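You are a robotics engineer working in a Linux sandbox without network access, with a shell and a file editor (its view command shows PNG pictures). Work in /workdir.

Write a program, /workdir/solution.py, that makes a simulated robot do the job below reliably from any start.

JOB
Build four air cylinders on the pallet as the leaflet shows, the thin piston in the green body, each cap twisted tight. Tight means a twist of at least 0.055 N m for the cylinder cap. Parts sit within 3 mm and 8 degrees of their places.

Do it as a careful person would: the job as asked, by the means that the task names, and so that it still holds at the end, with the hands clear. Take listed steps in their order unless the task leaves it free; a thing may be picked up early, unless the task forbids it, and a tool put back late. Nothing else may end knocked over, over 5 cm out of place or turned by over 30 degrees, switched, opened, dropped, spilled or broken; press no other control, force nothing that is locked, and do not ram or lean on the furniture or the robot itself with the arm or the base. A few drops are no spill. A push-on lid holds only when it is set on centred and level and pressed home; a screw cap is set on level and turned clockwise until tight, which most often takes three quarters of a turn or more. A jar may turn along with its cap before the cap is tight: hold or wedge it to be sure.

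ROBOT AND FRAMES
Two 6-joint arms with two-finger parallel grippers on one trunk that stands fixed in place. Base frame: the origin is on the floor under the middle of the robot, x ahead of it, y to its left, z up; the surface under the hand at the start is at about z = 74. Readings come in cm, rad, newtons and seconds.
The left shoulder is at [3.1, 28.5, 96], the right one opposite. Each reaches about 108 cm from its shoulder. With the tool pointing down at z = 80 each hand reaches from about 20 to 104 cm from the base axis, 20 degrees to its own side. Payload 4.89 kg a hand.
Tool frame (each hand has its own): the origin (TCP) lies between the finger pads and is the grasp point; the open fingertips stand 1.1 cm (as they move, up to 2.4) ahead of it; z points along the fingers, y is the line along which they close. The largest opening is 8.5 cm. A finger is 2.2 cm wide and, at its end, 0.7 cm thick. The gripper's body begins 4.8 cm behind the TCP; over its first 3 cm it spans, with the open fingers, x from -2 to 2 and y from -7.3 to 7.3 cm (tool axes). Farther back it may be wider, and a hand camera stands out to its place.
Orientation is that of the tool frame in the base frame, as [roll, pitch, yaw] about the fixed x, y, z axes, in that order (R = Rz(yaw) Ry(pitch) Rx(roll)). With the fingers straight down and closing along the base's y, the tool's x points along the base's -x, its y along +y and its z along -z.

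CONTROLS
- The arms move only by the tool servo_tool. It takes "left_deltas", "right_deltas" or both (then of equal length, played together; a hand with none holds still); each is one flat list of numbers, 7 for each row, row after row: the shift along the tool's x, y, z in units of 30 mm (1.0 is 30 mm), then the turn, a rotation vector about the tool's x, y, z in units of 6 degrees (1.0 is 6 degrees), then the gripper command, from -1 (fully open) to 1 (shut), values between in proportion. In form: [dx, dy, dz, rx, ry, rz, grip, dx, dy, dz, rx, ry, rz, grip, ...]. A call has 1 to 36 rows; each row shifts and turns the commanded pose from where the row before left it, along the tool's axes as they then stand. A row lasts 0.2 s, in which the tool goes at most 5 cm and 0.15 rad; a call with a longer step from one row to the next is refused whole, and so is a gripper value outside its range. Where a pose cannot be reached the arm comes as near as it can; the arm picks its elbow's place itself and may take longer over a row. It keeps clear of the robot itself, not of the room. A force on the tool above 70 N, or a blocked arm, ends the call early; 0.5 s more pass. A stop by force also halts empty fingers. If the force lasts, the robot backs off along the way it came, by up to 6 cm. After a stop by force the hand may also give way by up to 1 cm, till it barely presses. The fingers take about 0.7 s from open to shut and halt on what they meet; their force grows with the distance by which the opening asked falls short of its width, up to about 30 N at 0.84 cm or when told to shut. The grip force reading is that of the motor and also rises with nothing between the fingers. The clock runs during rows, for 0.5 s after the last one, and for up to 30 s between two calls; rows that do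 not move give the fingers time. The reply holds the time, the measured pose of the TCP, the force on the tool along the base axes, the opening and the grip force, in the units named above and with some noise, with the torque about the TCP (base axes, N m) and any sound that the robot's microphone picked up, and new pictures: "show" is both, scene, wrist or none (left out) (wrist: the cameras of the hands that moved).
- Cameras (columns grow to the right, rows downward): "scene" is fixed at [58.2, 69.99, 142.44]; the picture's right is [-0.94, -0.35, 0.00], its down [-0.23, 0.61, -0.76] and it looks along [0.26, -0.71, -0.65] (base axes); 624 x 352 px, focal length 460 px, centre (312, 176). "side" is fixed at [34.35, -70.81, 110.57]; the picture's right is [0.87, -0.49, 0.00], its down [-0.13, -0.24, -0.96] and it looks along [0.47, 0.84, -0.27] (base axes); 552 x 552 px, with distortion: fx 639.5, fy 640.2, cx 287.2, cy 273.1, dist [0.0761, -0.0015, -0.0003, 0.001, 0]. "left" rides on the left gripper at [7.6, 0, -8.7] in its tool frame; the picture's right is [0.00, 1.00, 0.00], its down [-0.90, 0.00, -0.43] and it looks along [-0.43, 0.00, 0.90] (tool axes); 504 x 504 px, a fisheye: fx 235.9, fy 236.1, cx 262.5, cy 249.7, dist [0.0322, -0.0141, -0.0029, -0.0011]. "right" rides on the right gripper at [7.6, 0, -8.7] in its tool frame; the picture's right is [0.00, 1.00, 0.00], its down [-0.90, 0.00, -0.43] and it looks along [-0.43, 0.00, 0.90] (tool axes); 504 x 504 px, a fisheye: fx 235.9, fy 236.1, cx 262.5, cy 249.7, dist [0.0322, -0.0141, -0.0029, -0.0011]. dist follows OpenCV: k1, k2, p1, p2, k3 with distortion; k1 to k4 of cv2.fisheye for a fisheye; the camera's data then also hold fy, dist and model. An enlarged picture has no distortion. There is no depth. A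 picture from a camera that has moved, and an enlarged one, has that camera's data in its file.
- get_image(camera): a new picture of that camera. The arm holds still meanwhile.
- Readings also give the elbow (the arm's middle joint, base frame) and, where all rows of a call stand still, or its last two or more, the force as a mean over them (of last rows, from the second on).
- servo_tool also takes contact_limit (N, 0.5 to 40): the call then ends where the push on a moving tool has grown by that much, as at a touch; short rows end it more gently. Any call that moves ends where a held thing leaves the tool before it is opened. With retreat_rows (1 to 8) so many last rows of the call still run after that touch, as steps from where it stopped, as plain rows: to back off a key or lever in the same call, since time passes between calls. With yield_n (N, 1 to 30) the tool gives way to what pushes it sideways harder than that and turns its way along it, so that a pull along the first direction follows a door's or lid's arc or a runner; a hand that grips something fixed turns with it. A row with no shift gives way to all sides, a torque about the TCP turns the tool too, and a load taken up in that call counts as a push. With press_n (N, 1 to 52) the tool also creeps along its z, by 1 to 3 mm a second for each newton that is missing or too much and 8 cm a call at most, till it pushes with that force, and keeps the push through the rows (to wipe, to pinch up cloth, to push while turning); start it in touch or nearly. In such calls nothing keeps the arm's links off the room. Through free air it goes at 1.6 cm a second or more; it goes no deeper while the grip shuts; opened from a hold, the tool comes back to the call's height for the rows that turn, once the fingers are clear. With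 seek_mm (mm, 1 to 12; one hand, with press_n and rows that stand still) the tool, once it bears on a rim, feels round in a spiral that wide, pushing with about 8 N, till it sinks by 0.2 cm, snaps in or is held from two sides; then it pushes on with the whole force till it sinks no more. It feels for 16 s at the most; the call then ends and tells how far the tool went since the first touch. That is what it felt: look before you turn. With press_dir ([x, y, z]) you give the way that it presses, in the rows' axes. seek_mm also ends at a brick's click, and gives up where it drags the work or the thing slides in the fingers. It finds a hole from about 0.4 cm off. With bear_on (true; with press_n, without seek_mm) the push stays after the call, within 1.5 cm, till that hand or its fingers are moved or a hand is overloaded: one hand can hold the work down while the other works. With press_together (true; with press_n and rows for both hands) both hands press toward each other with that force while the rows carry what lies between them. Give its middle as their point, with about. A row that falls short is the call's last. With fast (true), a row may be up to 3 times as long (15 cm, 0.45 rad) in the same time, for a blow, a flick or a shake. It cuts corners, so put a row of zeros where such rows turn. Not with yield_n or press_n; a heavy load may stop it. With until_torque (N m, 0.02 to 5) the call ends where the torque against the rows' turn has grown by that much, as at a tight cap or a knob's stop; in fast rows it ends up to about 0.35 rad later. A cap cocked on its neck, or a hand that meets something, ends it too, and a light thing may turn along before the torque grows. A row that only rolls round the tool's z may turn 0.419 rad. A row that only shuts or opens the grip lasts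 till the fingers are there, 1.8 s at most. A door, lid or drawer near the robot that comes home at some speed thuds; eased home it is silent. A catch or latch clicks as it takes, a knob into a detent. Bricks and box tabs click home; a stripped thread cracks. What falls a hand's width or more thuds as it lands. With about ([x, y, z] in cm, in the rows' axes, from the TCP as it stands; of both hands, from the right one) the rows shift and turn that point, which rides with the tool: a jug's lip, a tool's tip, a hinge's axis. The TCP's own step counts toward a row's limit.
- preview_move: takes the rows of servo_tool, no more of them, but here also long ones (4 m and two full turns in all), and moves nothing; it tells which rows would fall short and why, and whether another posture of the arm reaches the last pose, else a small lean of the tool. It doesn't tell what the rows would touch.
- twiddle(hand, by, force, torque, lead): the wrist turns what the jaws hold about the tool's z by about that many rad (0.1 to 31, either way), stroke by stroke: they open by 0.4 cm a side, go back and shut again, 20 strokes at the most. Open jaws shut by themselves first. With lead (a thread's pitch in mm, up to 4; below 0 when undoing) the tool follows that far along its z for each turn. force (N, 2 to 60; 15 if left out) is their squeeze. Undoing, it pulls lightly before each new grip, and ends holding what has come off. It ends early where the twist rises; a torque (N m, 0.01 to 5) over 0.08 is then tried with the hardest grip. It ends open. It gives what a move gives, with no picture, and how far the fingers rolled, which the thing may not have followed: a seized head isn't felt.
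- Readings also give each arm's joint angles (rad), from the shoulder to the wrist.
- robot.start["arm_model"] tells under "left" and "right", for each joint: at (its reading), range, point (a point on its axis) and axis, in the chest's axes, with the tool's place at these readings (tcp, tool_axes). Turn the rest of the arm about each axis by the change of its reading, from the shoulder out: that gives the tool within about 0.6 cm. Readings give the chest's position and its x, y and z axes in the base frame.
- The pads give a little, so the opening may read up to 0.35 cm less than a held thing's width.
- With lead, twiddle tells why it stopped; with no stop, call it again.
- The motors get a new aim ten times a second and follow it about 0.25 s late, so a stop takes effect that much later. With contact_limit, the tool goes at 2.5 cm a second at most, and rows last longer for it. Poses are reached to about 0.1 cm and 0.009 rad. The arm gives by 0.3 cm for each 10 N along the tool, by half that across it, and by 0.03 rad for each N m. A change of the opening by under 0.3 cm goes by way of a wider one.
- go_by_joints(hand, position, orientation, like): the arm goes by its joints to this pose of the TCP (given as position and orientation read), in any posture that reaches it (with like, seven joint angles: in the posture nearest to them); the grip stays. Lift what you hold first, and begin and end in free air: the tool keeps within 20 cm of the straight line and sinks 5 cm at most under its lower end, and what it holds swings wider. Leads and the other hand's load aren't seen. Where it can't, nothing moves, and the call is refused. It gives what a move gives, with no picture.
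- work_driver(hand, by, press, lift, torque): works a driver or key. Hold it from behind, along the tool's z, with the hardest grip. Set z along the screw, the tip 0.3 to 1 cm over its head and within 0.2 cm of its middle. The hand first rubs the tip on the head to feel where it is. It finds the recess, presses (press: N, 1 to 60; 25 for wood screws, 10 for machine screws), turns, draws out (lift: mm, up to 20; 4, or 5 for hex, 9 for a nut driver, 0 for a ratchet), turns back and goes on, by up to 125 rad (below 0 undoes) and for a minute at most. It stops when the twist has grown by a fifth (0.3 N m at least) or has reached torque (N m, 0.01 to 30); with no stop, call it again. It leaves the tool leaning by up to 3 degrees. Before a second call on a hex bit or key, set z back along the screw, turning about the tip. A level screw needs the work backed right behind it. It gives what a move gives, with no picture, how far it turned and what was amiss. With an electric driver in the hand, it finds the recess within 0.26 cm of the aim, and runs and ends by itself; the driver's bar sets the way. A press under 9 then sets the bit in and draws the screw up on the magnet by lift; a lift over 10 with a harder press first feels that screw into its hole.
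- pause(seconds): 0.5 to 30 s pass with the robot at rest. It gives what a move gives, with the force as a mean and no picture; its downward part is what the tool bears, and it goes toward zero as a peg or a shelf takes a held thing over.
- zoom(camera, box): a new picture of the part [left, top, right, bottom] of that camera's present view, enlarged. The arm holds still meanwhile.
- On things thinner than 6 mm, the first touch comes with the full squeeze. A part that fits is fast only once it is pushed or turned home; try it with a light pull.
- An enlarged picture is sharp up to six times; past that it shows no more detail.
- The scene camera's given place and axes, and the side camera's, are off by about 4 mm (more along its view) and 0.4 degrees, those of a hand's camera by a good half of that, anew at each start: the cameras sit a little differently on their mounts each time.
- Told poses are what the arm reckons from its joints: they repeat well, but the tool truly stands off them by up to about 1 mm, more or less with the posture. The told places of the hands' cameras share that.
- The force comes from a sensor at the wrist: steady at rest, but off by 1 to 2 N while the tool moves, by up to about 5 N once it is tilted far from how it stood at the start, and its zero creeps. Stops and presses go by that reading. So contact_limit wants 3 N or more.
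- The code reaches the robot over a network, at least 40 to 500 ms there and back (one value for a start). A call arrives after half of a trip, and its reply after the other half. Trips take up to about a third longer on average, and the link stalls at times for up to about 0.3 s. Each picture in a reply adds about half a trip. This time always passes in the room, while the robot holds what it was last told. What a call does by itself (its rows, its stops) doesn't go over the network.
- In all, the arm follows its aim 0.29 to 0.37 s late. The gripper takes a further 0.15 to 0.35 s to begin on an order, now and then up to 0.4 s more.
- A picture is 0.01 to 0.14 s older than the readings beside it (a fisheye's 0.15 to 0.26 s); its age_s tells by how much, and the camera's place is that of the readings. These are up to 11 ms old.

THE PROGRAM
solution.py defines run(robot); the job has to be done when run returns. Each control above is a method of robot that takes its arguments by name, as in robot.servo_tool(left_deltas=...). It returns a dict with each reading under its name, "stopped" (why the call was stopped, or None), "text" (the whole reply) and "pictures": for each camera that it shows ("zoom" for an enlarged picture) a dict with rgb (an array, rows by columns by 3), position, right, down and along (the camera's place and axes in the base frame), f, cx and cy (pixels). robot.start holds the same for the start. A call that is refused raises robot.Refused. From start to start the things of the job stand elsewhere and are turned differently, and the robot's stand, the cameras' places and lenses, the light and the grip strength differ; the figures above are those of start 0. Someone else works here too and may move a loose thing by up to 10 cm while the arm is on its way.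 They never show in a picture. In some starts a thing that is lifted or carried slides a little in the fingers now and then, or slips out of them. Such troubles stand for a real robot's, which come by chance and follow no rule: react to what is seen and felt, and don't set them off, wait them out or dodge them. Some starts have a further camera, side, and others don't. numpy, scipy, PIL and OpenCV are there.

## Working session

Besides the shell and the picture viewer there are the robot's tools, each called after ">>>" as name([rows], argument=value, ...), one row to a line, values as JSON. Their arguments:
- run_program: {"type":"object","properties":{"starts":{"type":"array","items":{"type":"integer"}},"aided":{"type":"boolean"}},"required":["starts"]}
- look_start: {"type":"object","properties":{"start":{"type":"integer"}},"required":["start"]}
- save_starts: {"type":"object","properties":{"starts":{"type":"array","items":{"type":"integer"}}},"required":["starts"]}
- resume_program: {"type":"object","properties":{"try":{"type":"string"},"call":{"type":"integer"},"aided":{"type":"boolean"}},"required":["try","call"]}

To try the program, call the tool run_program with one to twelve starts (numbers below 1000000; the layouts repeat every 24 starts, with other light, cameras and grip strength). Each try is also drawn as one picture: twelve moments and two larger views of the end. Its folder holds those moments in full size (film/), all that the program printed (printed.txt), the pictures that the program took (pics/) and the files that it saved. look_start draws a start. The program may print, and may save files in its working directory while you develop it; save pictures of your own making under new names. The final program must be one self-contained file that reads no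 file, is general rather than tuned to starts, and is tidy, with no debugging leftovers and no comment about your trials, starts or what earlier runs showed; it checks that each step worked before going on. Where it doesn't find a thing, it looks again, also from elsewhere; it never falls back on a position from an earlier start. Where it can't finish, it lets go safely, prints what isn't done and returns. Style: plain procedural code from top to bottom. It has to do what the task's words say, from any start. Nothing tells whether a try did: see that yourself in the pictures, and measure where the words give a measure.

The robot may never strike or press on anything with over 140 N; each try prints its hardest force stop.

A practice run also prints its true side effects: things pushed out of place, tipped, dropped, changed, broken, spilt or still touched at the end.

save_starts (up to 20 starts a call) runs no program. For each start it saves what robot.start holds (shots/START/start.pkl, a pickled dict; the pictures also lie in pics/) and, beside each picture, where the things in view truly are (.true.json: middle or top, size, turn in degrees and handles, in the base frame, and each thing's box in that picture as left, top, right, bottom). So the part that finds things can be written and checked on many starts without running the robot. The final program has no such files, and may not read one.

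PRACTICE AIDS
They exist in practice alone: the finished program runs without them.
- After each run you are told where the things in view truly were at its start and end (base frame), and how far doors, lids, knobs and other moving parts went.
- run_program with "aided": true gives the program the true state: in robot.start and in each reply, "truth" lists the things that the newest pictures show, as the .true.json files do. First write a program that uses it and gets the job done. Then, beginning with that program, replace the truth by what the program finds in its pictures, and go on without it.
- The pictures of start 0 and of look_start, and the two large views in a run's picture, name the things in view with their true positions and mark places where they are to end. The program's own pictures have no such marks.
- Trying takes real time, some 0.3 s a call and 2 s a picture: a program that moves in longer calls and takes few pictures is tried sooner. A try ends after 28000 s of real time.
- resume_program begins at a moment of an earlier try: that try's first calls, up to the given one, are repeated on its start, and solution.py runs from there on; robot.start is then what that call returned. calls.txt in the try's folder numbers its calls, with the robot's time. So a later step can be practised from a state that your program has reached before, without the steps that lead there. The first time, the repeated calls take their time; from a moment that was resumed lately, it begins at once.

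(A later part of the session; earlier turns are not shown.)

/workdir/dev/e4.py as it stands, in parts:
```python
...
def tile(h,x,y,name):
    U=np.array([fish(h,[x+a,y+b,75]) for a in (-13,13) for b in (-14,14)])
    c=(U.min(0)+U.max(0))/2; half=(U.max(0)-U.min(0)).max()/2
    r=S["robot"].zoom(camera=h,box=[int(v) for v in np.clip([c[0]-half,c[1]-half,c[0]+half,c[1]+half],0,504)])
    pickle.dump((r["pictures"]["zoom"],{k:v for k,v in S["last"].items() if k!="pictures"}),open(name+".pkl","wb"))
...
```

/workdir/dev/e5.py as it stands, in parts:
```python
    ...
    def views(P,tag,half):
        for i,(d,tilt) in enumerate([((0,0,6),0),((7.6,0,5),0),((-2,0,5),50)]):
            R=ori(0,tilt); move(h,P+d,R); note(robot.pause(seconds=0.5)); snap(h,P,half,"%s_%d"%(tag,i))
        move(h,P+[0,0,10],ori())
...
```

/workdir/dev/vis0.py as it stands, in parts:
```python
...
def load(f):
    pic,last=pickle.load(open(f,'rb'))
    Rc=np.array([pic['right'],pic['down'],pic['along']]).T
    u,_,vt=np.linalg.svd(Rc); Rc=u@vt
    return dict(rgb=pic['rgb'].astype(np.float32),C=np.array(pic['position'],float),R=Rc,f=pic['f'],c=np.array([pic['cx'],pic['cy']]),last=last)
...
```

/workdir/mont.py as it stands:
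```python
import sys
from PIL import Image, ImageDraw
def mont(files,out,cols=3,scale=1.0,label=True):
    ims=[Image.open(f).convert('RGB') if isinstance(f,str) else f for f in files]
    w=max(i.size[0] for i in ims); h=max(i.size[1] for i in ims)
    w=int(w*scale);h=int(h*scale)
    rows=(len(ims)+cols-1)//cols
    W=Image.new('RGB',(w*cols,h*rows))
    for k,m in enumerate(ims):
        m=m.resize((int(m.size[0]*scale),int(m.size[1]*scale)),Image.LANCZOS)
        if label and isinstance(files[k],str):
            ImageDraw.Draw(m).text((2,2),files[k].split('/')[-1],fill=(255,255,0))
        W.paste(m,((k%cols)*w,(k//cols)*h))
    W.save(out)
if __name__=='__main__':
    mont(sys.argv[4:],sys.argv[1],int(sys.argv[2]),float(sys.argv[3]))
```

View /workdir/m.png

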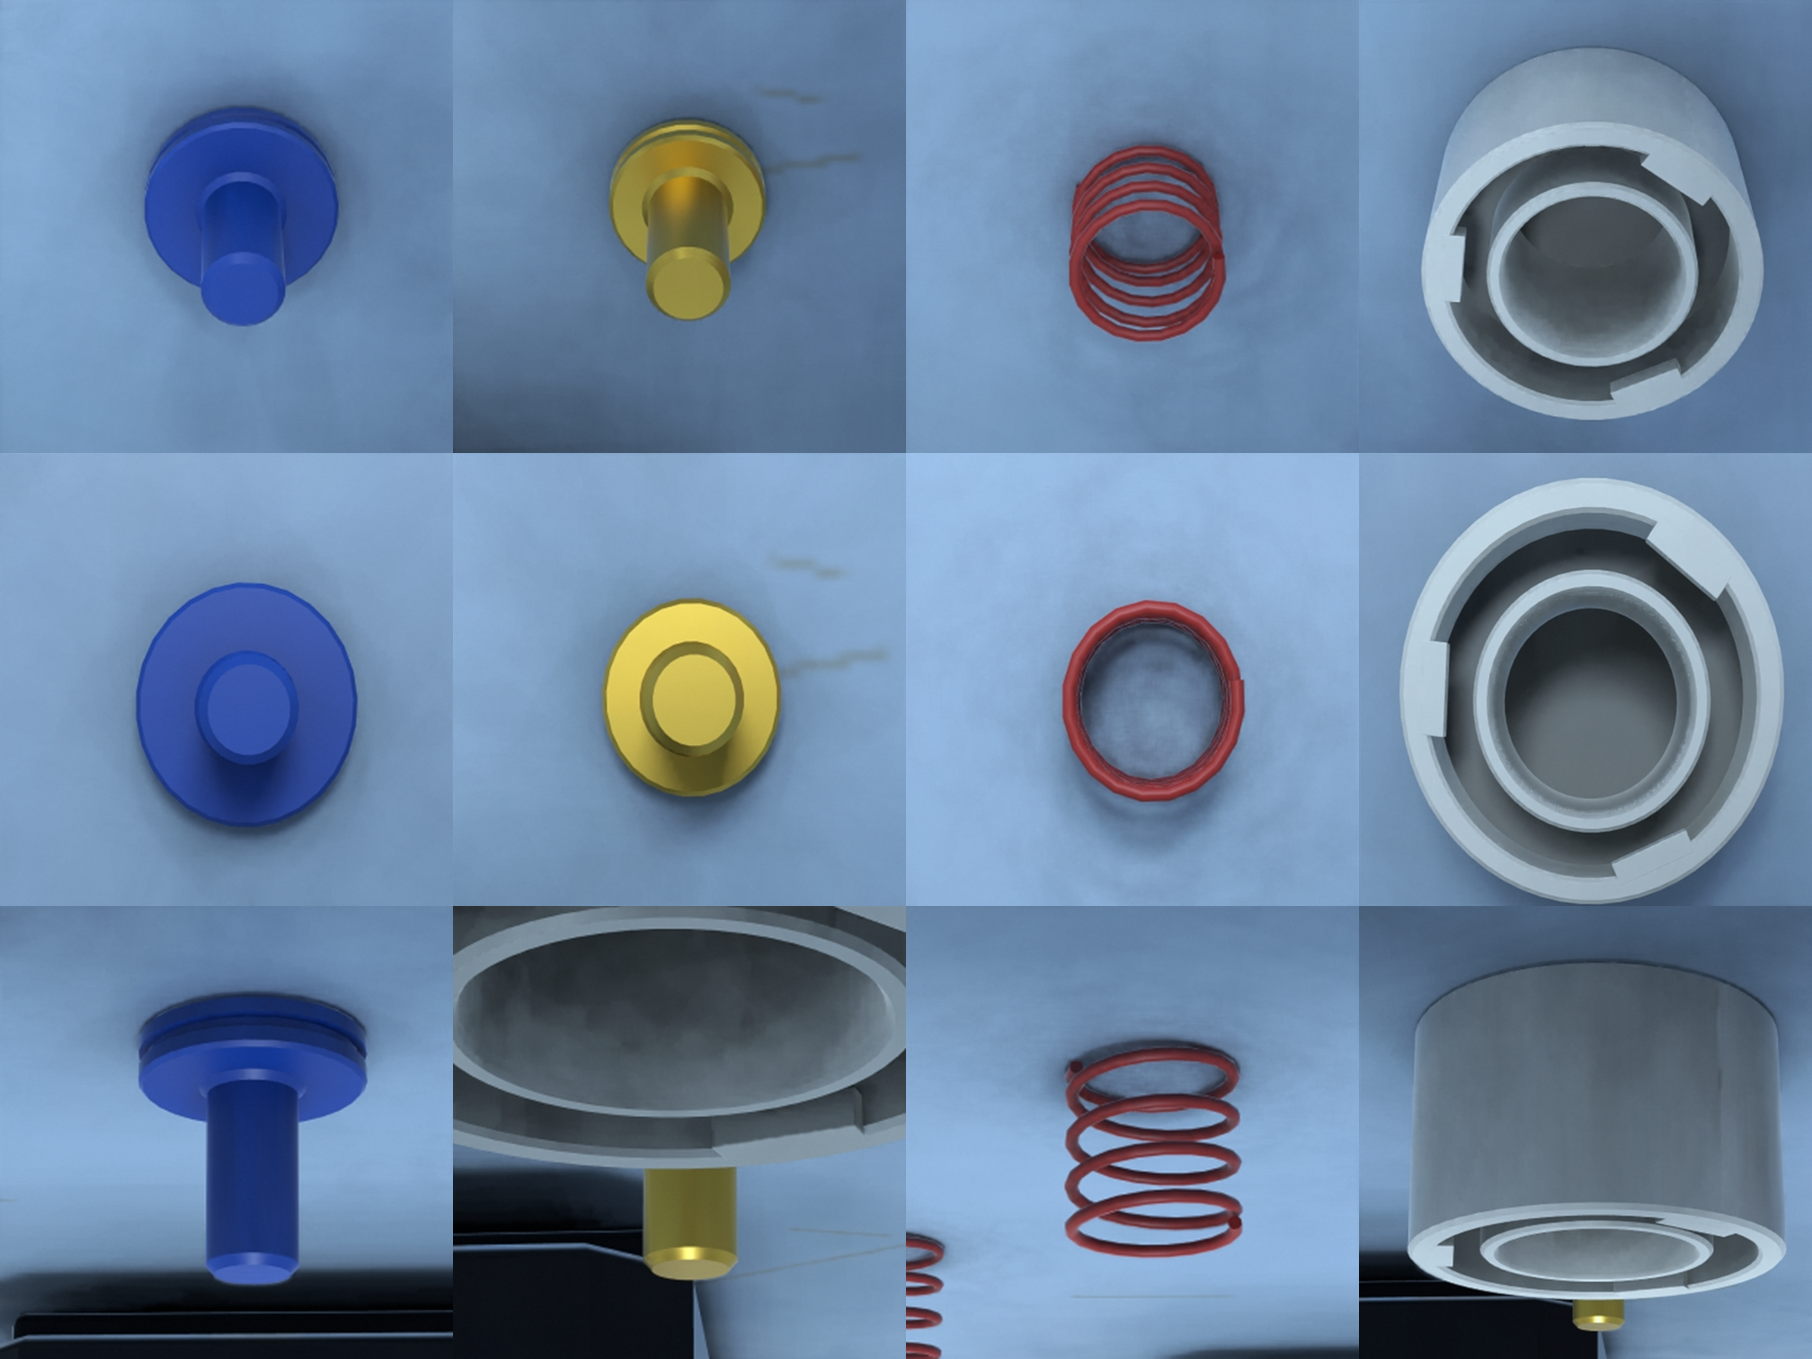

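```bash
cd /workdir; grep -n -i -B1 -A1 "block" runs/009_start2/calls.txt | head; python3 - <<'E'
import pickle
for n in ('wp','tp','sp','green','silver','orange'):
    l=pickle.load(open(f'runs/009_start2/{n}_2.pkl','rb'))[1]; print(n,l['left_position'],l['left_orientation'],l['left_ft_force'])
E
cat > dev/p1_vision.py <<'E'
def project(view, points):
    q = (points - view["eye"]) @ view["axes"]
    return q[..., :2] / np.maximum(q[..., 2:], 1e-3) * view["f"] + view["centre"]


def sample(image, pixels):
    """Bilinear values at pixels; those outside the picture repeat its border."""
    return ndimage.map_coordinates(image, [pixels[..., 1], pixels[..., 0]], order=1, mode="nearest")


def channel(view, name):
    """One grey picture in which things of the named colour are bright."""
    if name not in view:
        view[name] = cv2.GaussianBlur(view["rgb"] @ np.float32(CHANNELS[name]), (0, 0), 0.7)
    return view[name]


def image_normals(view, points, along, outward):
    """Pixels of edge points and the unit normals there, pointing to the edge's outer side."""
    pixels = project(view, points)
    t = project(view, points + 0.01 * along) - pixels
    n = unit(t[:, ::-1] * [-1, 1])
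    side = np.sum((project(view, points + 0.01 * outward) - pixels) * n, axis=1)
    return pixels, n * np.where(side < 0, -1, 1)[:, None]


def placed(view, model, position, axes):
    """A model's visible edges at a pose: channel, points in its own frame, pixels and normals."""
    for name, points, along, outward in model(view, axes.T @ (view["eye"] - position)):
        pixels, normals = image_normals(view, position + points @ axes.T, along @ axes.T, outward @ axes.T)
        yield name, points, pixels, normals


def best_shift(view, model, position, axes, shifts, step):
    """Of positions shifted on a grid, the one whose edges lie best on the picture's, and its score."""
    blur = max(1.0, 0.45 * step * view["f"] / np.linalg.norm(view["eye"] - position))
    slopes, total, count = {}, np.zeros(len(shifts)), 0
    for name, points, _, normals in placed(view, model, position, axes):
        if name not in slopes:
            smooth = cv2.GaussianBlur(channel(view, name), (0, 0), blur)
            g = np.dstack(np.gradient(smooth)[::-1]) * blur
            slopes[name] = np.pad(g / (np.linalg.norm(g, axis=2, keepdims=True) + 2.0), ((1, 1), (1, 1), (0, 0)))
        g = slopes[name]
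        pixels = project(view, (position + points[::2] @ axes.T) + shifts[:, None])
        u = np.clip(np.rint(pixels).astype(int) + 1, 0, np.array(g.shape[1::-1]) - 1)
        total -= np.sum(g[u[..., 1], u[..., 0]] * normals[::2], axis=(1, 2))
        count += len(points[::2])
    best = int(np.argmax(total))
    return position + shifts[best], total[best] / max(count, 1)


def find_edges(image, pixels, normals, reach):
    """Along each normal, the steepest fall within reach: its offset in pixels and its strength."""
    t = np.arange(-reach - 3, reach + 3.01, 0.5)
    profiles = sample(image, pixels[:, None] + t[None, :, None] * normals[:, None])
    fall = -2 * ndimage.gaussian_filter1d(profiles, 1.6, axis=1, order=1, mode="nearest")[:, 5:-5]
    t = t[5:-5]
    peak = (fall[:, 1:-1] >= fall[:, :-2]) & (fall[:, 1:-1] > fall[:, 2:])
    k = np.argmax(np.where(peak, fall[:, 1:-1] * (1 - 0.5 * (t[1:-1] / reach) ** 2), -1), axis=1) + 1
    i = np.arange(len(pixels))
    a, b, c = fall[i, k - 1], fall[i, k], fall[i, k + 1]
    offset = t[k] + 0.25 * np.clip((a - c) / np.minimum(a - 2 * b + c, -1e-9), -1, 1)
    inside = np.all((pixels > 2) & (pixels < np.array(image.shape[::-1]) - 3), axis=1)
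    return offset, np.where(peak[i, k - 1] & inside, b, 0)


def fit_model(views, model, position, axes, spread, reaches=(7, 4, 2.5, 2)):
    """Refine a pose until the model's edges lie on the pictures' edges.

    spread: how far the pose may be off, as three shifts (cm) and three turns (rad) in the base axes.
    Returns the pose and the share of the edges that was found.
    """
    spread = np.array(spread, float)
    total = np.zeros(6)
    for reach in reaches:
        rows, offsets, weights = [], [], []
        for view in views:
            for name, points, pixels, normals in placed(view, model, position, axes):
                offset, strength = find_edges(channel(view, name), pixels, normals, reach)
                arms = points @ axes.T
                moves = [e + 0 * arms for e in np.eye(3)] + [np.cross(e, arms) for e in np.eye(3)]
                rows.append(np.column_stack([
                    np.sum((project(view, position + arms + 1e-4 * m) - pixels) * normals, axis=1) / 1e-4
                    for m in moves]))
                offsets.append(offset)
                weights.append(np.clip(strength / 2.5 - 0.2, 0, 1))
        rows, offsets, weights = np.vstack(rows), np.concatenate(offsets), np.concatenate(weights)
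        step = np.zeros(6)
        for scale in np.geomspace(reach, reach / 4, 6):
            w = weights / (1 + ((offsets - rows @ step) / scale) ** 2) ** 2 * EDGE_TRUST
            step = np.linalg.solve(rows.T @ (rows * w[:, None]) + np.diag(spread ** -2.0),
                                   rows.T @ (w * offsets) - total / spread ** 2)
        total += step
        position = position + step[:3]
        axes = Rotation.from_rotvec(step[3:]).as_matrix() @ axes
    found = (np.abs(offsets - rows @ step) < 1.3) & (weights > 0.15)
    return position, axes, float(np.mean(found))


def ring(name, radius, height, sign=1, eye=None, side=0, count=72):
    """A level circle, bright inside (sign 1) or outside; side 1 keeps the arc that faces the eye, -1 the rest."""
    a = np.arange(count) * 2 * np.pi / count
    out = np.column_stack([np.cos(a), np.sin(a), 0 * a])
    if side:
        out = out[side * (out @ eye - radius) > 0]
    return name, out * radius + [0, 0, height], np.cross(UP, out), out * sign


def flanks(name, radius, low, high, eye, count=10):
    """The two straight lines of an upright cylinder's outline."""
    reach = np.hypot(eye[0], eye[1])
    count = count if reach > radius + 2 else 0
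    half = np.arccos(min(1.0, radius / reach))
    a = np.arctan2(eye[1], eye[0]) + np.repeat([-half, half], count)
    out = np.column_stack([np.cos(a), np.sin(a), 0 * a])
    return name, out * radius + np.outer(np.tile(np.linspace(low, high, count), 2), UP), UP + 0 * out, out


def tip_depth(gap):
    """How far the fingertips stand ahead of the TCP at an opening."""
    return np.sqrt(5.7 ** 2 - (gap / 2 - 0.58) ** 2) - 3.27


def finger_model(view, eye):
    """The edges of the two finger pads in the tool frame, at the opening of that view."""
    inner, base = view["gap"] / 2 + 0.004, tip_depth(view["gap"]) - 3.70
    edges = []
    for s in (-1, 1):
        for x, y, z, outward in ((1.095, 0.159, np.linspace(0.2, 3.0, 20), (0, -s, 0)),
                                 (1.095, 0.666, np.linspace(0.2, 2.3, 20), (0, s, 0)),
                                 (-1.095, 0.0, np.linspace(0.3, 3.0, 20), (0, s, 0)),
                                 (1.095, np.linspace(0.25, 0.6, 8), 0.0, (0, 0, -1)),
                                 (1.095, np.linspace(0.05, 0.6, 10), 3.381, (0, 0, -1))):
            points = np.column_stack(np.broadcast_arrays(x, s * (inner + y), base + z))
            outward = outward + 0 * points
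            edges.append(("grey", points, np.cross(outward, [1, 0, 0]), outward))
    return edges


def grid(step, *ranges):
    """Shifts on a grid that reaches so far along x, y and z."""
    lines = [np.arange(-np.floor(r / step), np.floor(r / step) + 1) * step for r in ranges]
    return np.stack(np.meshgrid(*lines), axis=-1).reshape(-1, 3)


def mount_from_fingers(views):
    """The camera's true place and axes in the tool frame, from pictures given in that frame."""
    position, axes = np.zeros(3), np.eye(3)
    for step, reach in ((0.12, 0.85), (0.04, 0.2)):
        position, _ = best_shift(views[0], finger_model, position, axes, grid(step, reach, reach, reach), step)
    position, axes, found = fit_model(views, finger_model, position, axes, [0.5] * 3 + [0.005] * 3, (10, 7, 4, 3, 2))
    return axes.T @ (views[0]["eye"] - position), axes.T @ views[0]["axes"], found


E
cat > dev/p0_head.py <<'E'
import cv2
import numpy as np
from scipy import ndimage
from scipy.spatial.transform import Rotation

UP = np.array([0.0, 0.0, 1.0])
TABLE = 74.0
CAMERA_PLACE = np.array([7.6, 0.0, -8.7])
CAMERA_AXES = np.array([[0, -0.9029, -0.4299], [1, 0, 0], [0, -0.4299, 0.9029]])
EDGE_TRUST = 0.1
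CHANNELS = {"grey": (0.34, 0.33, 0.33), "yellow": (0.5, 0.5, -1), "blue": (-0.5, -0.5, 1),
            "red": (1, -0.5, -0.5), "green": (-0.5, 1, -0.5)}


def unit(v):
    return v / np.maximum(np.linalg.norm(v, axis=-1, keepdims=True), 1e-9)


E
cat > dev/off.py <<'E'
import pickle,sys,os,glob
_d=os.path.dirname(os.path.abspath(__file__))
for _f in sorted(glob.glob(_d+'/p[0-9]_*.py')): exec(compile(open(_f).read(),_f,'exec'))
np.set_printoptions(precision=3, suppress=True, linewidth=200)
from PIL import Image
sys.path.insert(0,_d+'/..')
from mont import mont
def lv(f,h,mount=None,toolframe=False):
    pic,last=pickle.load(open(f,'rb')); mp,ma=mount or (CAMERA_PLACE,CAMERA_AXES)
    p,R=np.array(last[h+'_position']),Rotation.from_euler('xyz',last[h+'_orientation']).as_matrix()
    if toolframe: p,R=np.zeros(3),np.eye(3)
    return dict(rgb=pic['rgb'].astype(np.float32),eye=p+R@mp,axes=R@ma,f=pic['f'],centre=np.array([pic['cx'],pic['cy']]),gap=last[h+'_finger_gap'],last=last,p=p,R=R)
def mountof(D,h,gs=(5,2)):
    r=mount_from_fingers([lv(f'{D}/fing_{h}_{g}.pkl',h,toolframe=True) for g in gs]); return r[:2],r[2]
def draw(v,model,p,R,scale=1):
    im=cv2.resize(v['rgb'].astype(np.uint8),None,fx=scale,fy=scale)
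    for name,pts,U,N in placed(v,model,p,R):
        if not len(U): continue
        o,s=find_edges(channel(v,name),U,N,2)
        for u,a,b in zip(U,o,s): cv2.circle(im,tuple(int(round(c)) for c in (u+.5)*scale-.5),1,(0,255,0) if abs(a)<1.3 and b>.9 else (255,0,255),-1)
    return Image.fromarray(im)
E
cd dev; cat > t2.py <<'E'
from off import *
import time
RC=pickle.load(open('rollcal_t.pkl','rb'))
for (s,h),x in RC.items():
    C=CAMERA_PLACE+CAMERA_AXES@x[:3]; A=CAMERA_AXES@Rotation.from_rotvec(x[3:6]).as_matrix(); P=np.array([0,0,4.])
    for gs in ((5,2),(5,8,2)):
        t=time.time(); (c,a),q=mountof(f'../runs/008_start{s}',h,gs)
        print(s,h,gs,'q %.2f'%q,c+a@A.T@(P-C)-P,np.degrees(Rotation.from_matrix(A.T@a).as_rotvec()),'%.1fs'%(time.time()-t))
D='../runs/009_start2'; M,q=mountof(D,'left'); print(M[0],q)
ims=[]
for n,P in (('silver',(65.3,22,76.5)),('orange',(69.5,33.7,76.5)),('green',(78.3,32.1,76.2))):
  for i in (1,0):
    v=lv(f'{D}/{n}_{i}.pkl','left',M); P=np.array(P)
    model=lambda v,e:[ring('grey',1.24,0),ring('grey',1.75,0,-1),ring('grey',.87 if n=='green' else 1.08,0,-1)]
    p,sc=best_shift(v,model,P,np.eye(3),grid(.05,.5,.5,0),.05); p,R,q=fit_model([v],model,p,np.eye(3),[1,1,1e-4,1e-5,1e-5,1e-5]); print(n,p,sc,q)
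    r,a=np.meshgrid(np.arange(.7,2.2,.0025),np.radians(np.arange(0,360,1.)))
    U=project(v,p+np.dstack([r*np.cos(a),r*np.sin(a),0*r])).astype(np.float32)
    im=cv2.remap(v['rgb'],U[...,0],U[...,1],cv2.INTER_CUBIC).clip(0,255).astype(np.uint8); im[::6,::40]=(255,255,0); ims.append(Image.fromarray(im))
ims=ims[0::2]+ims[1::2]
for i in (1,3): ims.append(Image.fromarray(lv(f'{D}/pock_{i}.pkl','left')['rgb'].astype(np.uint8)).resize((360,360)))
ims.append(Image.fromarray(lv(f'{D}/pal_1.pkl','left')['rgb'].astype(np.uint8)).resize((360,360)))
mont(ims,'../m.png',3)
E
python3 t2.py
```

```text
wp [65.34, 8.32, 80.0] [-3.135, 0.871, -3.133] [-2.0, -1.1, -2.6]
tp [69.03, 22.08, 80.08] [3.138, 0.866, 3.131] [-2.4, -0.5, -2.6]
sp [62.42, 4.58, 79.73] [3.134, 0.871, 3.135] [-1.9, -1.1, -2.6]
green [78.6, 31.98, 80.37] [-3.141, 0.656, 3.138] [-1.6, -0.7, -2.5]
silver [63.33, 21.96, 80.17] [-3.142, 0.871, -3.14] [-1.7, -1.3, -2.8]
orange [70.75, 33.65, 80.5] [-3.14, 0.583, 3.136] [-1.4, -1.6, -2.1]
2 left (5, 2) q 0.91 [-0.015  0.008 -0.003] [-0.032  0.048 -0.164] 0.1s
2 left (5, 8, 2) q 0.93 [-0.019  0.008  0.006] [ 0.003  0.046 -0.153] 0.1s
2 right (5, 2) q 0.93 [ 0.004 -0.003 -0.002] [ 0.028  0.048 -0.048] 0.1s
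2 right (5, 8, 2) q 0.94 [-0.003 -0.003  0.009] [ 0.056  0.028 -0.038] 0.1s
6 left (5, 2) q 0.95 [ 0.008 -0.005 -0.008] [0.243 0.112 0.014] 0.1s
6 left (5, 8, 2) q 0.96 [ 0.002 -0.006  0.005] [0.284 0.105 0.026] 0.1s
6 right (5, 2) q 0.93 [ 0.008 -0.     0.012] [ 0.023 -0.131  0.137] 0.1s
6 right (5, 8, 2) q 0.94 [ 0.001 -0.001  0.023] [ 0.04  -0.166  0.173] 0.1s
10 left (5, 2) q 0.89 [-0.004  0.003  0.001] [ 0.053  0.077 -0.128] 0.1s
10 left (5, 8, 2) q 0.93 [-0.011  0.005  0.014] [ 0.094  0.067 -0.09 ] 0.1s
10 right (5, 2) q 0.92 [0.012 0.002 0.016] [ 0.067  0.05  -0.092] 0.1s
10 right (5, 8, 2) q 0.84 [-0.005  0.003  0.031] [ 0.059  0.006 -0.042] 0.1s
11 left (5, 2) q 0.92 [ 0.016 -0.001 -0.012] [ 0.08  -0.139  0.009] 0.1s
11 left (5, 8, 2) q 0.93 [ 0.009 -0.     0.001] [ 0.119 -0.155  0.035] 0.1s
11 right (5, 2) q 0.91 [ 0.03   0.006 -0.005] [ 0.158  0.031 -0.211] 0.1s
11 right (5, 8, 2) q 0.93 [0.018 0.009 0.01 ] [ 0.175  0.03  -0.189] 0.1s
[ 7.645 -0.146 -8.584] 0.9647435897435898
silver [65.298 21.949 76.5  ] 0.823433380472383 0.5555555555555556
silver [65.231 21.95  76.5  ] 0.8277861959548084 0.4351851851851852
orange [69.544 33.695 76.5  ] 0.7782267938606774 0.5046296296296297
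orange [69.515 33.709 76.5  ] 0.7738050378673756 0.49074074074074076
green [78.267 32.097 76.2  ] 0.7253155072137321 0.5370370370370371
green [78.28  32.099 76.2  ] 0.7594246956881769 0.5925925925925926
```

View /workdir/m.png

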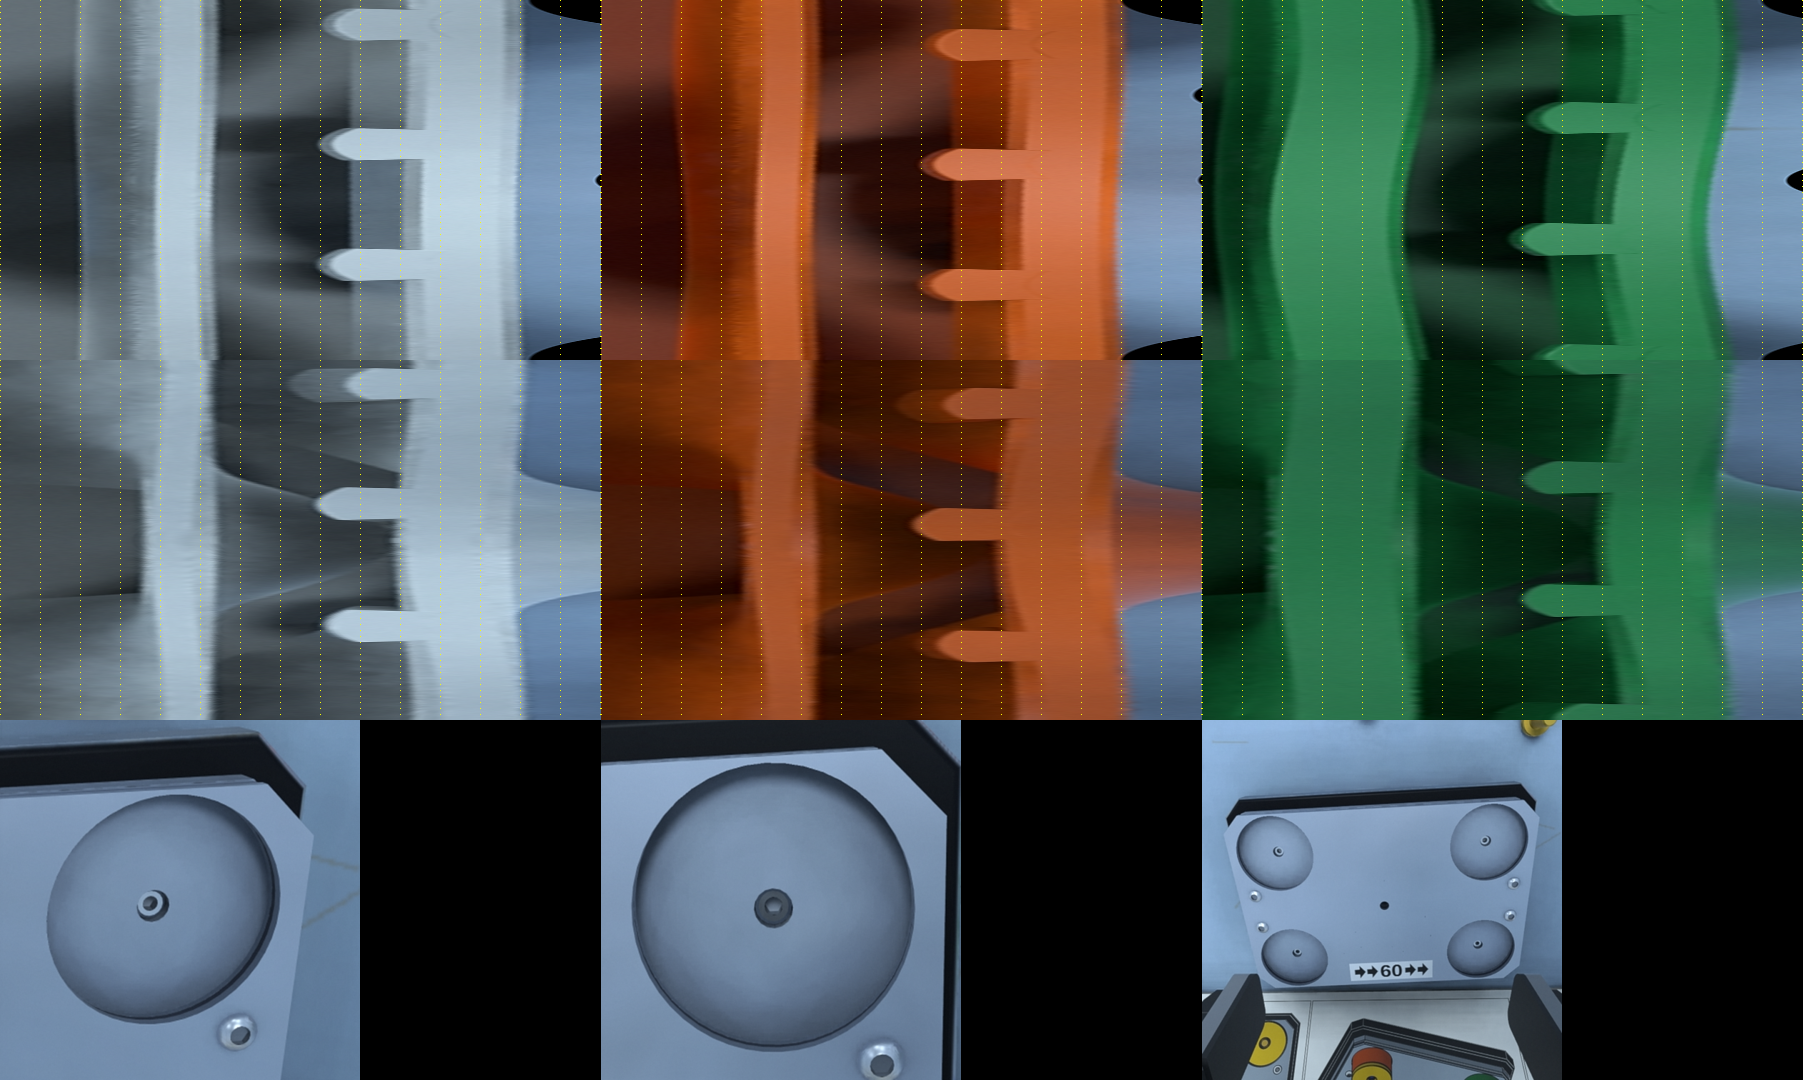

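```bash
cd /workdir
cd dev; cat > t3.py <<'E'
from off import *
from scipy.optimize import minimize
D='../runs/009_start2'; M,q=mountof(D,'left'); I=np.eye(3)
# pockets
V=[lv(f'{D}/pal_{i}.pkl','left',M) for i in range(3)]
def pal(d):
    def m(v,e):
        out=[]
        for sx in (-1,1):
            for sy in (-1,1):
                n,p,a,o=ring('grey',d[0],0,-1); out.append((n,p+[sx*d[1],sy*d[2],0],a,o))
        return out
    return m
R0=Rotation.from_euler('z',3,degrees=True).as_matrix()
for z in (77.8,77.9,78.0):
  C=[]
  for v in V:
    c=[]
    for sx in (-1,1):
        for sy in (-1,1):
            m=lambda v,e:[ring('grey',2.08,0,-1)]
            p,sc=best_shift(v,m,np.array([80.6,13.6,z])+R0@[3.1*sx,5.7*sy,0],I,grid(.04,.7,.7,0),.04); p,R,q=fit_model([v],m,p,I,[1,1,1e-4,1e-5,1e-5,1e-5]); c.append(p[:2])
            (n,pts,U,N),=placed(v,m,p,R); o,s=find_edges(channel(v,n),U,N,3)
    c=np.array(c); print(z,c.mean(0),'dx',np.linalg.norm(c[2]-c[0]).round(3),np.linalg.norm(c[3]-c[1]).round(3),'dy',np.linalg.norm(c[1]-c[0]).round(3),np.linalg.norm(c[3]-c[2]).round(3),q,np.median(o))
for i in range(4):
    v=lv(f'{D}/pock_{i}.pkl','left',M)
    for r in (2.06,2.075,2.09,2.1):
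        m=lambda v,e:[ring('grey',r,0,-1)]
        p,sc=best_shift(v,m,np.array([77.2,19.1,77.9]),I,grid(.04,.7,.7,0),.04); p,R,q=fit_model([v],m,p,I,[1,1,1,1e-5,1e-5,1e-5]); print(i,r,p,q)
# side rectifications
ims=[]
for f,P,w in ((f'{D}/wp_2.pkl',(67.4,8.3),1.3),(f'{D}/sp_2.pkl',(64.4,4.6),1.3)):
    v=lv(f,'left',M); Y,Z=np.meshgrid(np.arange(-w,w,.005),np.arange(2.5,-.3,-.005))
    U=project(v,np.dstack([0*Y+P[0],P[1]+Y,74+Z])).astype(np.float32); im=cv2.remap(v['rgb'],U[...,0],U[...,1],cv2.INTER_CUBIC).clip(0,255).astype(np.uint8); im[::20,::6]=(255,255,0); im[::100,::2]=(255,255,0); im[::6,::20]=(255,255,0); ims.append(Image.fromarray(im))
v=lv(f'{D}/pal_0.pkl','left',M); X,Y=np.meshgrid(np.arange(7,-7,-.025),np.arange(10,-10,-.025),indexing='ij')
U=project(v,np.dstack([X,Y,0*X])@R0.T+[80.6,13.6,77.9]).astype(np.float32); im=cv2.remap(v['rgb'],U[...,0],U[...,1],cv2.INTER_CUBIC).clip(0,255).astype(np.uint8); im[::40,::4]=(255,255,0); im[::4,::40]=(255,255,0)
Image.fromarray(np.hstack([np.array(i) for i in ims]+[im])).save('../m.png')
E
python3 t3.py
```

```text
77.8 [80.662 13.607] dx 6.681 6.682 dy 11.646 11.651 1.0 -0.13994421809911728
77.8 [80.703 13.583] dx 6.701 6.693 dy 11.667 11.676 1.0 -0.16665241867303848
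77.8 [80.85  13.613] dx 6.713 6.704 dy 11.699 11.7 1.0 -0.20108015835285187
77.9 [80.644 13.607] dx 6.65 6.651 dy 11.588 11.594 1.0 0.05343490652740002
77.9 [80.661 13.582] dx 6.666 6.659 dy 11.603 11.614 1.0 0.049477970227599144
77.9 [80.767 13.612] dx 6.673 6.667 dy 11.626 11.627 1.0 -0.01213410822674632
78.0 [80.627 13.607] dx 6.616 6.618 dy 11.53 11.538 1.0 0.2534225955605507
78.0 [80.622 13.582] dx 6.631 6.622 dy 11.54 11.552 1.0 0.27384398877620697
78.0 [80.685 13.612] dx 6.634 6.626 dy 11.553 11.556 1.0 0.1850777491927147
0 2.06 [76.996 19.162 78.122] 1.0
0 2.075 [77.001 19.202 77.974] 1.0
0 2.09 [77.005 19.243 77.826] 1.0
0 2.1 [77.008 19.27  77.727] 1.0
1 2.06 [76.973 19.145 78.11 ] 1.0
1 2.075 [77.006 19.186 77.976] 1.0
1 2.09 [77.04  19.227 77.842] 1.0
1 2.1 [77.062 19.254 77.753] 1.0
2 2.06 [76.984 19.167 78.11 ] 1.0
2 2.075 [77.06  19.208 77.992] 1.0
2 2.09 [77.137 19.249 77.873] 1.0
2 2.1 [77.188 19.277 77.795] 1.0
3 2.06 [76.993 19.145 78.116] 1.0
3 2.075 [77.013 19.144 78.011] 1.0
3 2.09 [77.032 19.144 77.906] 1.0
3 2.1 [77.045 19.143 77.836] 1.0
```

View /workdir/m.png

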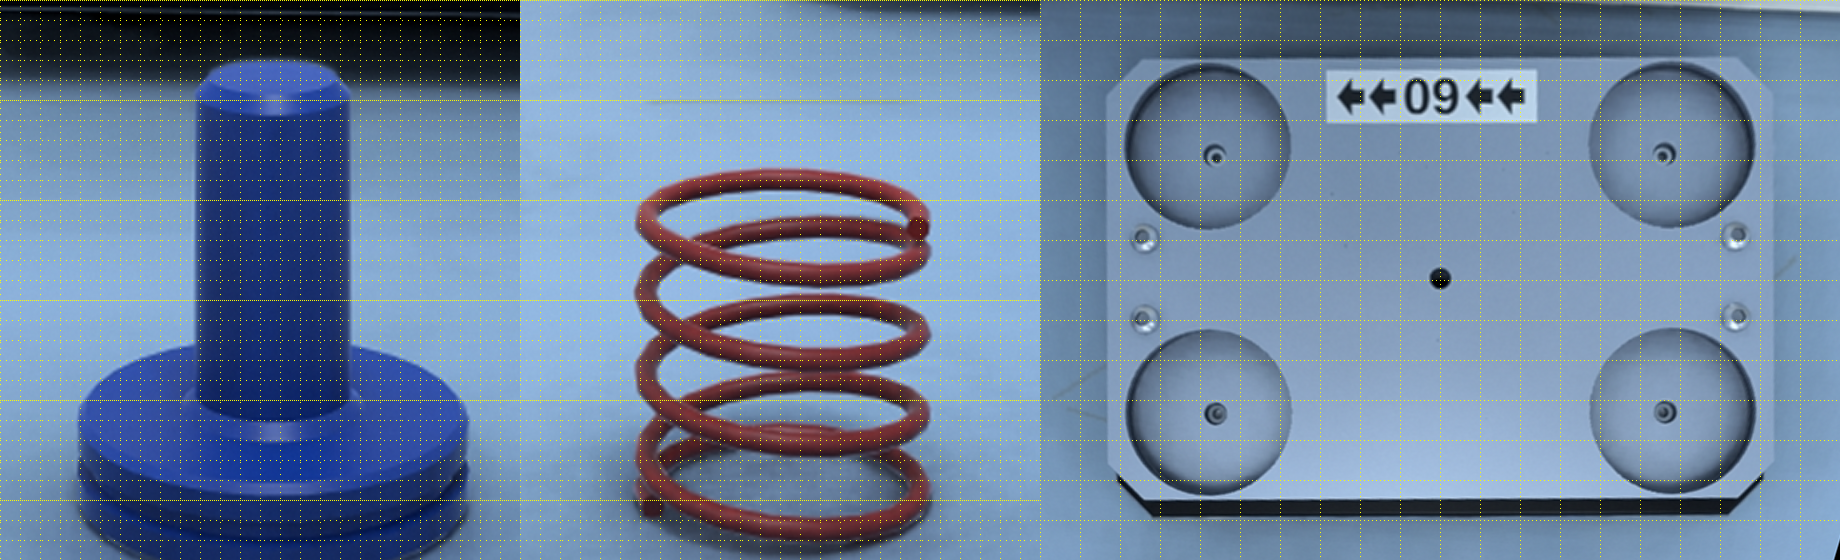

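```bash
cd /workdir
cd dev; cat > t4.py <<'E'
from off import *
from scipy.optimize import minimize
D='../runs/009_start2'; M,q=mountof(D,'left'); I=np.eye(3)
V=[lv(f'{D}/sp_{i}.pkl','left',M) for i in range(3)]
t=np.linspace(0,4.5,300)
def helix(x,hand):
    r,ph,z0,z1,t0,t1=x[:6]; z=np.interp(t,[0,t0,4.5-t1,4.5],[z0,z0+x[6],z1-x[6],z1]); a=ph+hand*2*np.pi*t
    return np.c_[r*np.cos(a),r*np.sin(a),z]
def cost(x,hand,sig):
    c=0
    for i,v in enumerate(V):
        key='r%g'%sig
        if key not in v: v[key]=cv2.GaussianBlur(np.clip(channel(v,'red'),0,40),(0,0),sig)
        c-=sample(v[key],project(v,helix(x,hand)+[64.4,4.6,74]+x[7+3*i:10+3*i]*[1,1,0])).mean()
    return c+30*np.sum((x[7:].reshape(3,3)-x[7:].reshape(3,3).mean(0))**2)
best=None
for hand in (1,-1):
    x=np.r_[.685,-1.4,.05,1.35,.6,.6,0,np.zeros(9)]
    for sig in (8,4): r=minimize(cost,x,args=(hand,sig),method='BFGS',options=dict(eps=1e-3)); x=r.x
    print(hand,r.fun,x)
    if best is None or r.fun<best[0]: best=(r.fun,x,hand)
_,x,hand=best; ims=[]
for i,v in enumerate(V):
    im=v['rgb'].astype(np.uint8).copy()
    for u in project(v,helix(x,hand)+[64.4,4.6,74]+x[7+3*i:10+3*i]*[1,1,0]): cv2.circle(im,tuple(np.rint(u).astype(int)),1,(0,255,0),-1)
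    ims.append(Image.fromarray(im[100:420,100:420]).resize((480,480)))
def pm(d,col):
    def m(v,e):
        return [ring(col,d[0],d[1],1,e,-1),ring(col,d[0],d[2],1,e,1),ring(col,d[3],d[4],1,e,-1),flanks(col,d[3],1.3,2,e)]
    return m
for n,P,col,r0,k in (('wp',(67.4,8.3),'blue',.98,3),('tp',(71,22.1),'yellow',.78,2)):
    d=[r0,.39,.03,.385,2.03]
    for i in range(k):
        v=lv(f'{D}/{n}_{i}.pkl','left',M); m=pm(d,col)
        p,sc=best_shift(v,m,np.r_[P,74],I,grid(.04,.5,.5,0),.04); p,R,q=fit_model([v],m,p,I,[1,1,.02,1e-5,1e-5,1e-5])
        sc=np.linalg.norm(v['eye']-p)/v['f']; out=[]
        for name,pts,U,N in placed(v,m,p,R):
            if len(U): o,s=find_edges(channel(v,name),U,N,5); out.append((np.percentile(o*sc,[25,50,75]).round(3).tolist(),np.median(s).round(0).item()))
        print(n,i,p,round(q,2),out)
        if i!=1: ims.append(draw(v,m,p,R).crop((100,100,420,420)).resize((480,480)))
mont(ims,'../m.png',3)
E
python3 t4.py
```

```text
1 -105.60674645853109 [ 0.684 -1.396  0.096  1.393  0.535  0.626 -0.025  0.021 -0.001 -0.061  0.005  0.009 -0.061  0.014  0.008 -0.061]
-1 -94.20625340239297 [ 0.685 -1.908  0.182  1.299  0.807  0.842 -0.137  0.017 -0.008 -4.662  0.003  0.006 -4.662  0.023  0.007 -4.662]
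wp 0 [67.466  8.351 73.999] 0.66 [([-0.004, -0.001, 0.001], 10.0), ([-0.006, -0.002, -0.0], 8.0), ([-0.014, -0.005, 0.0], 9.0), ([-0.028, -0.005, 0.007], 2.0)]
wp 1 [67.48   8.318 74.001] 0.76 [([-0.002, 0.0, 0.002], 12.0), ([0.001, 0.006, 0.012], 4.0)]
wp 2 [67.48   8.362 74.   ] 0.58 [([0.002, 0.015, 0.026], 9.0), ([-0.001, -0.0, 0.001], 6.0), ([-0.025, -0.004, 0.006], 13.0), ([-0.0, 0.004, 0.006], 3.0)]
tp 0 [70.964 22.077 74.001] 0.64 [([0.008, 0.011, 0.015], 20.0), ([-0.006, -0.0, 0.001], 13.0), ([-0.011, 0.002, 0.004], 20.0), ([-0.038, -0.032, -0.007], 8.0)]
tp 1 [71.004 22.089 74.   ] 0.33 [([-0.009, 0.009, 0.031], 23.0), ([-0.047, -0.014, 0.009], 0.0)]
```

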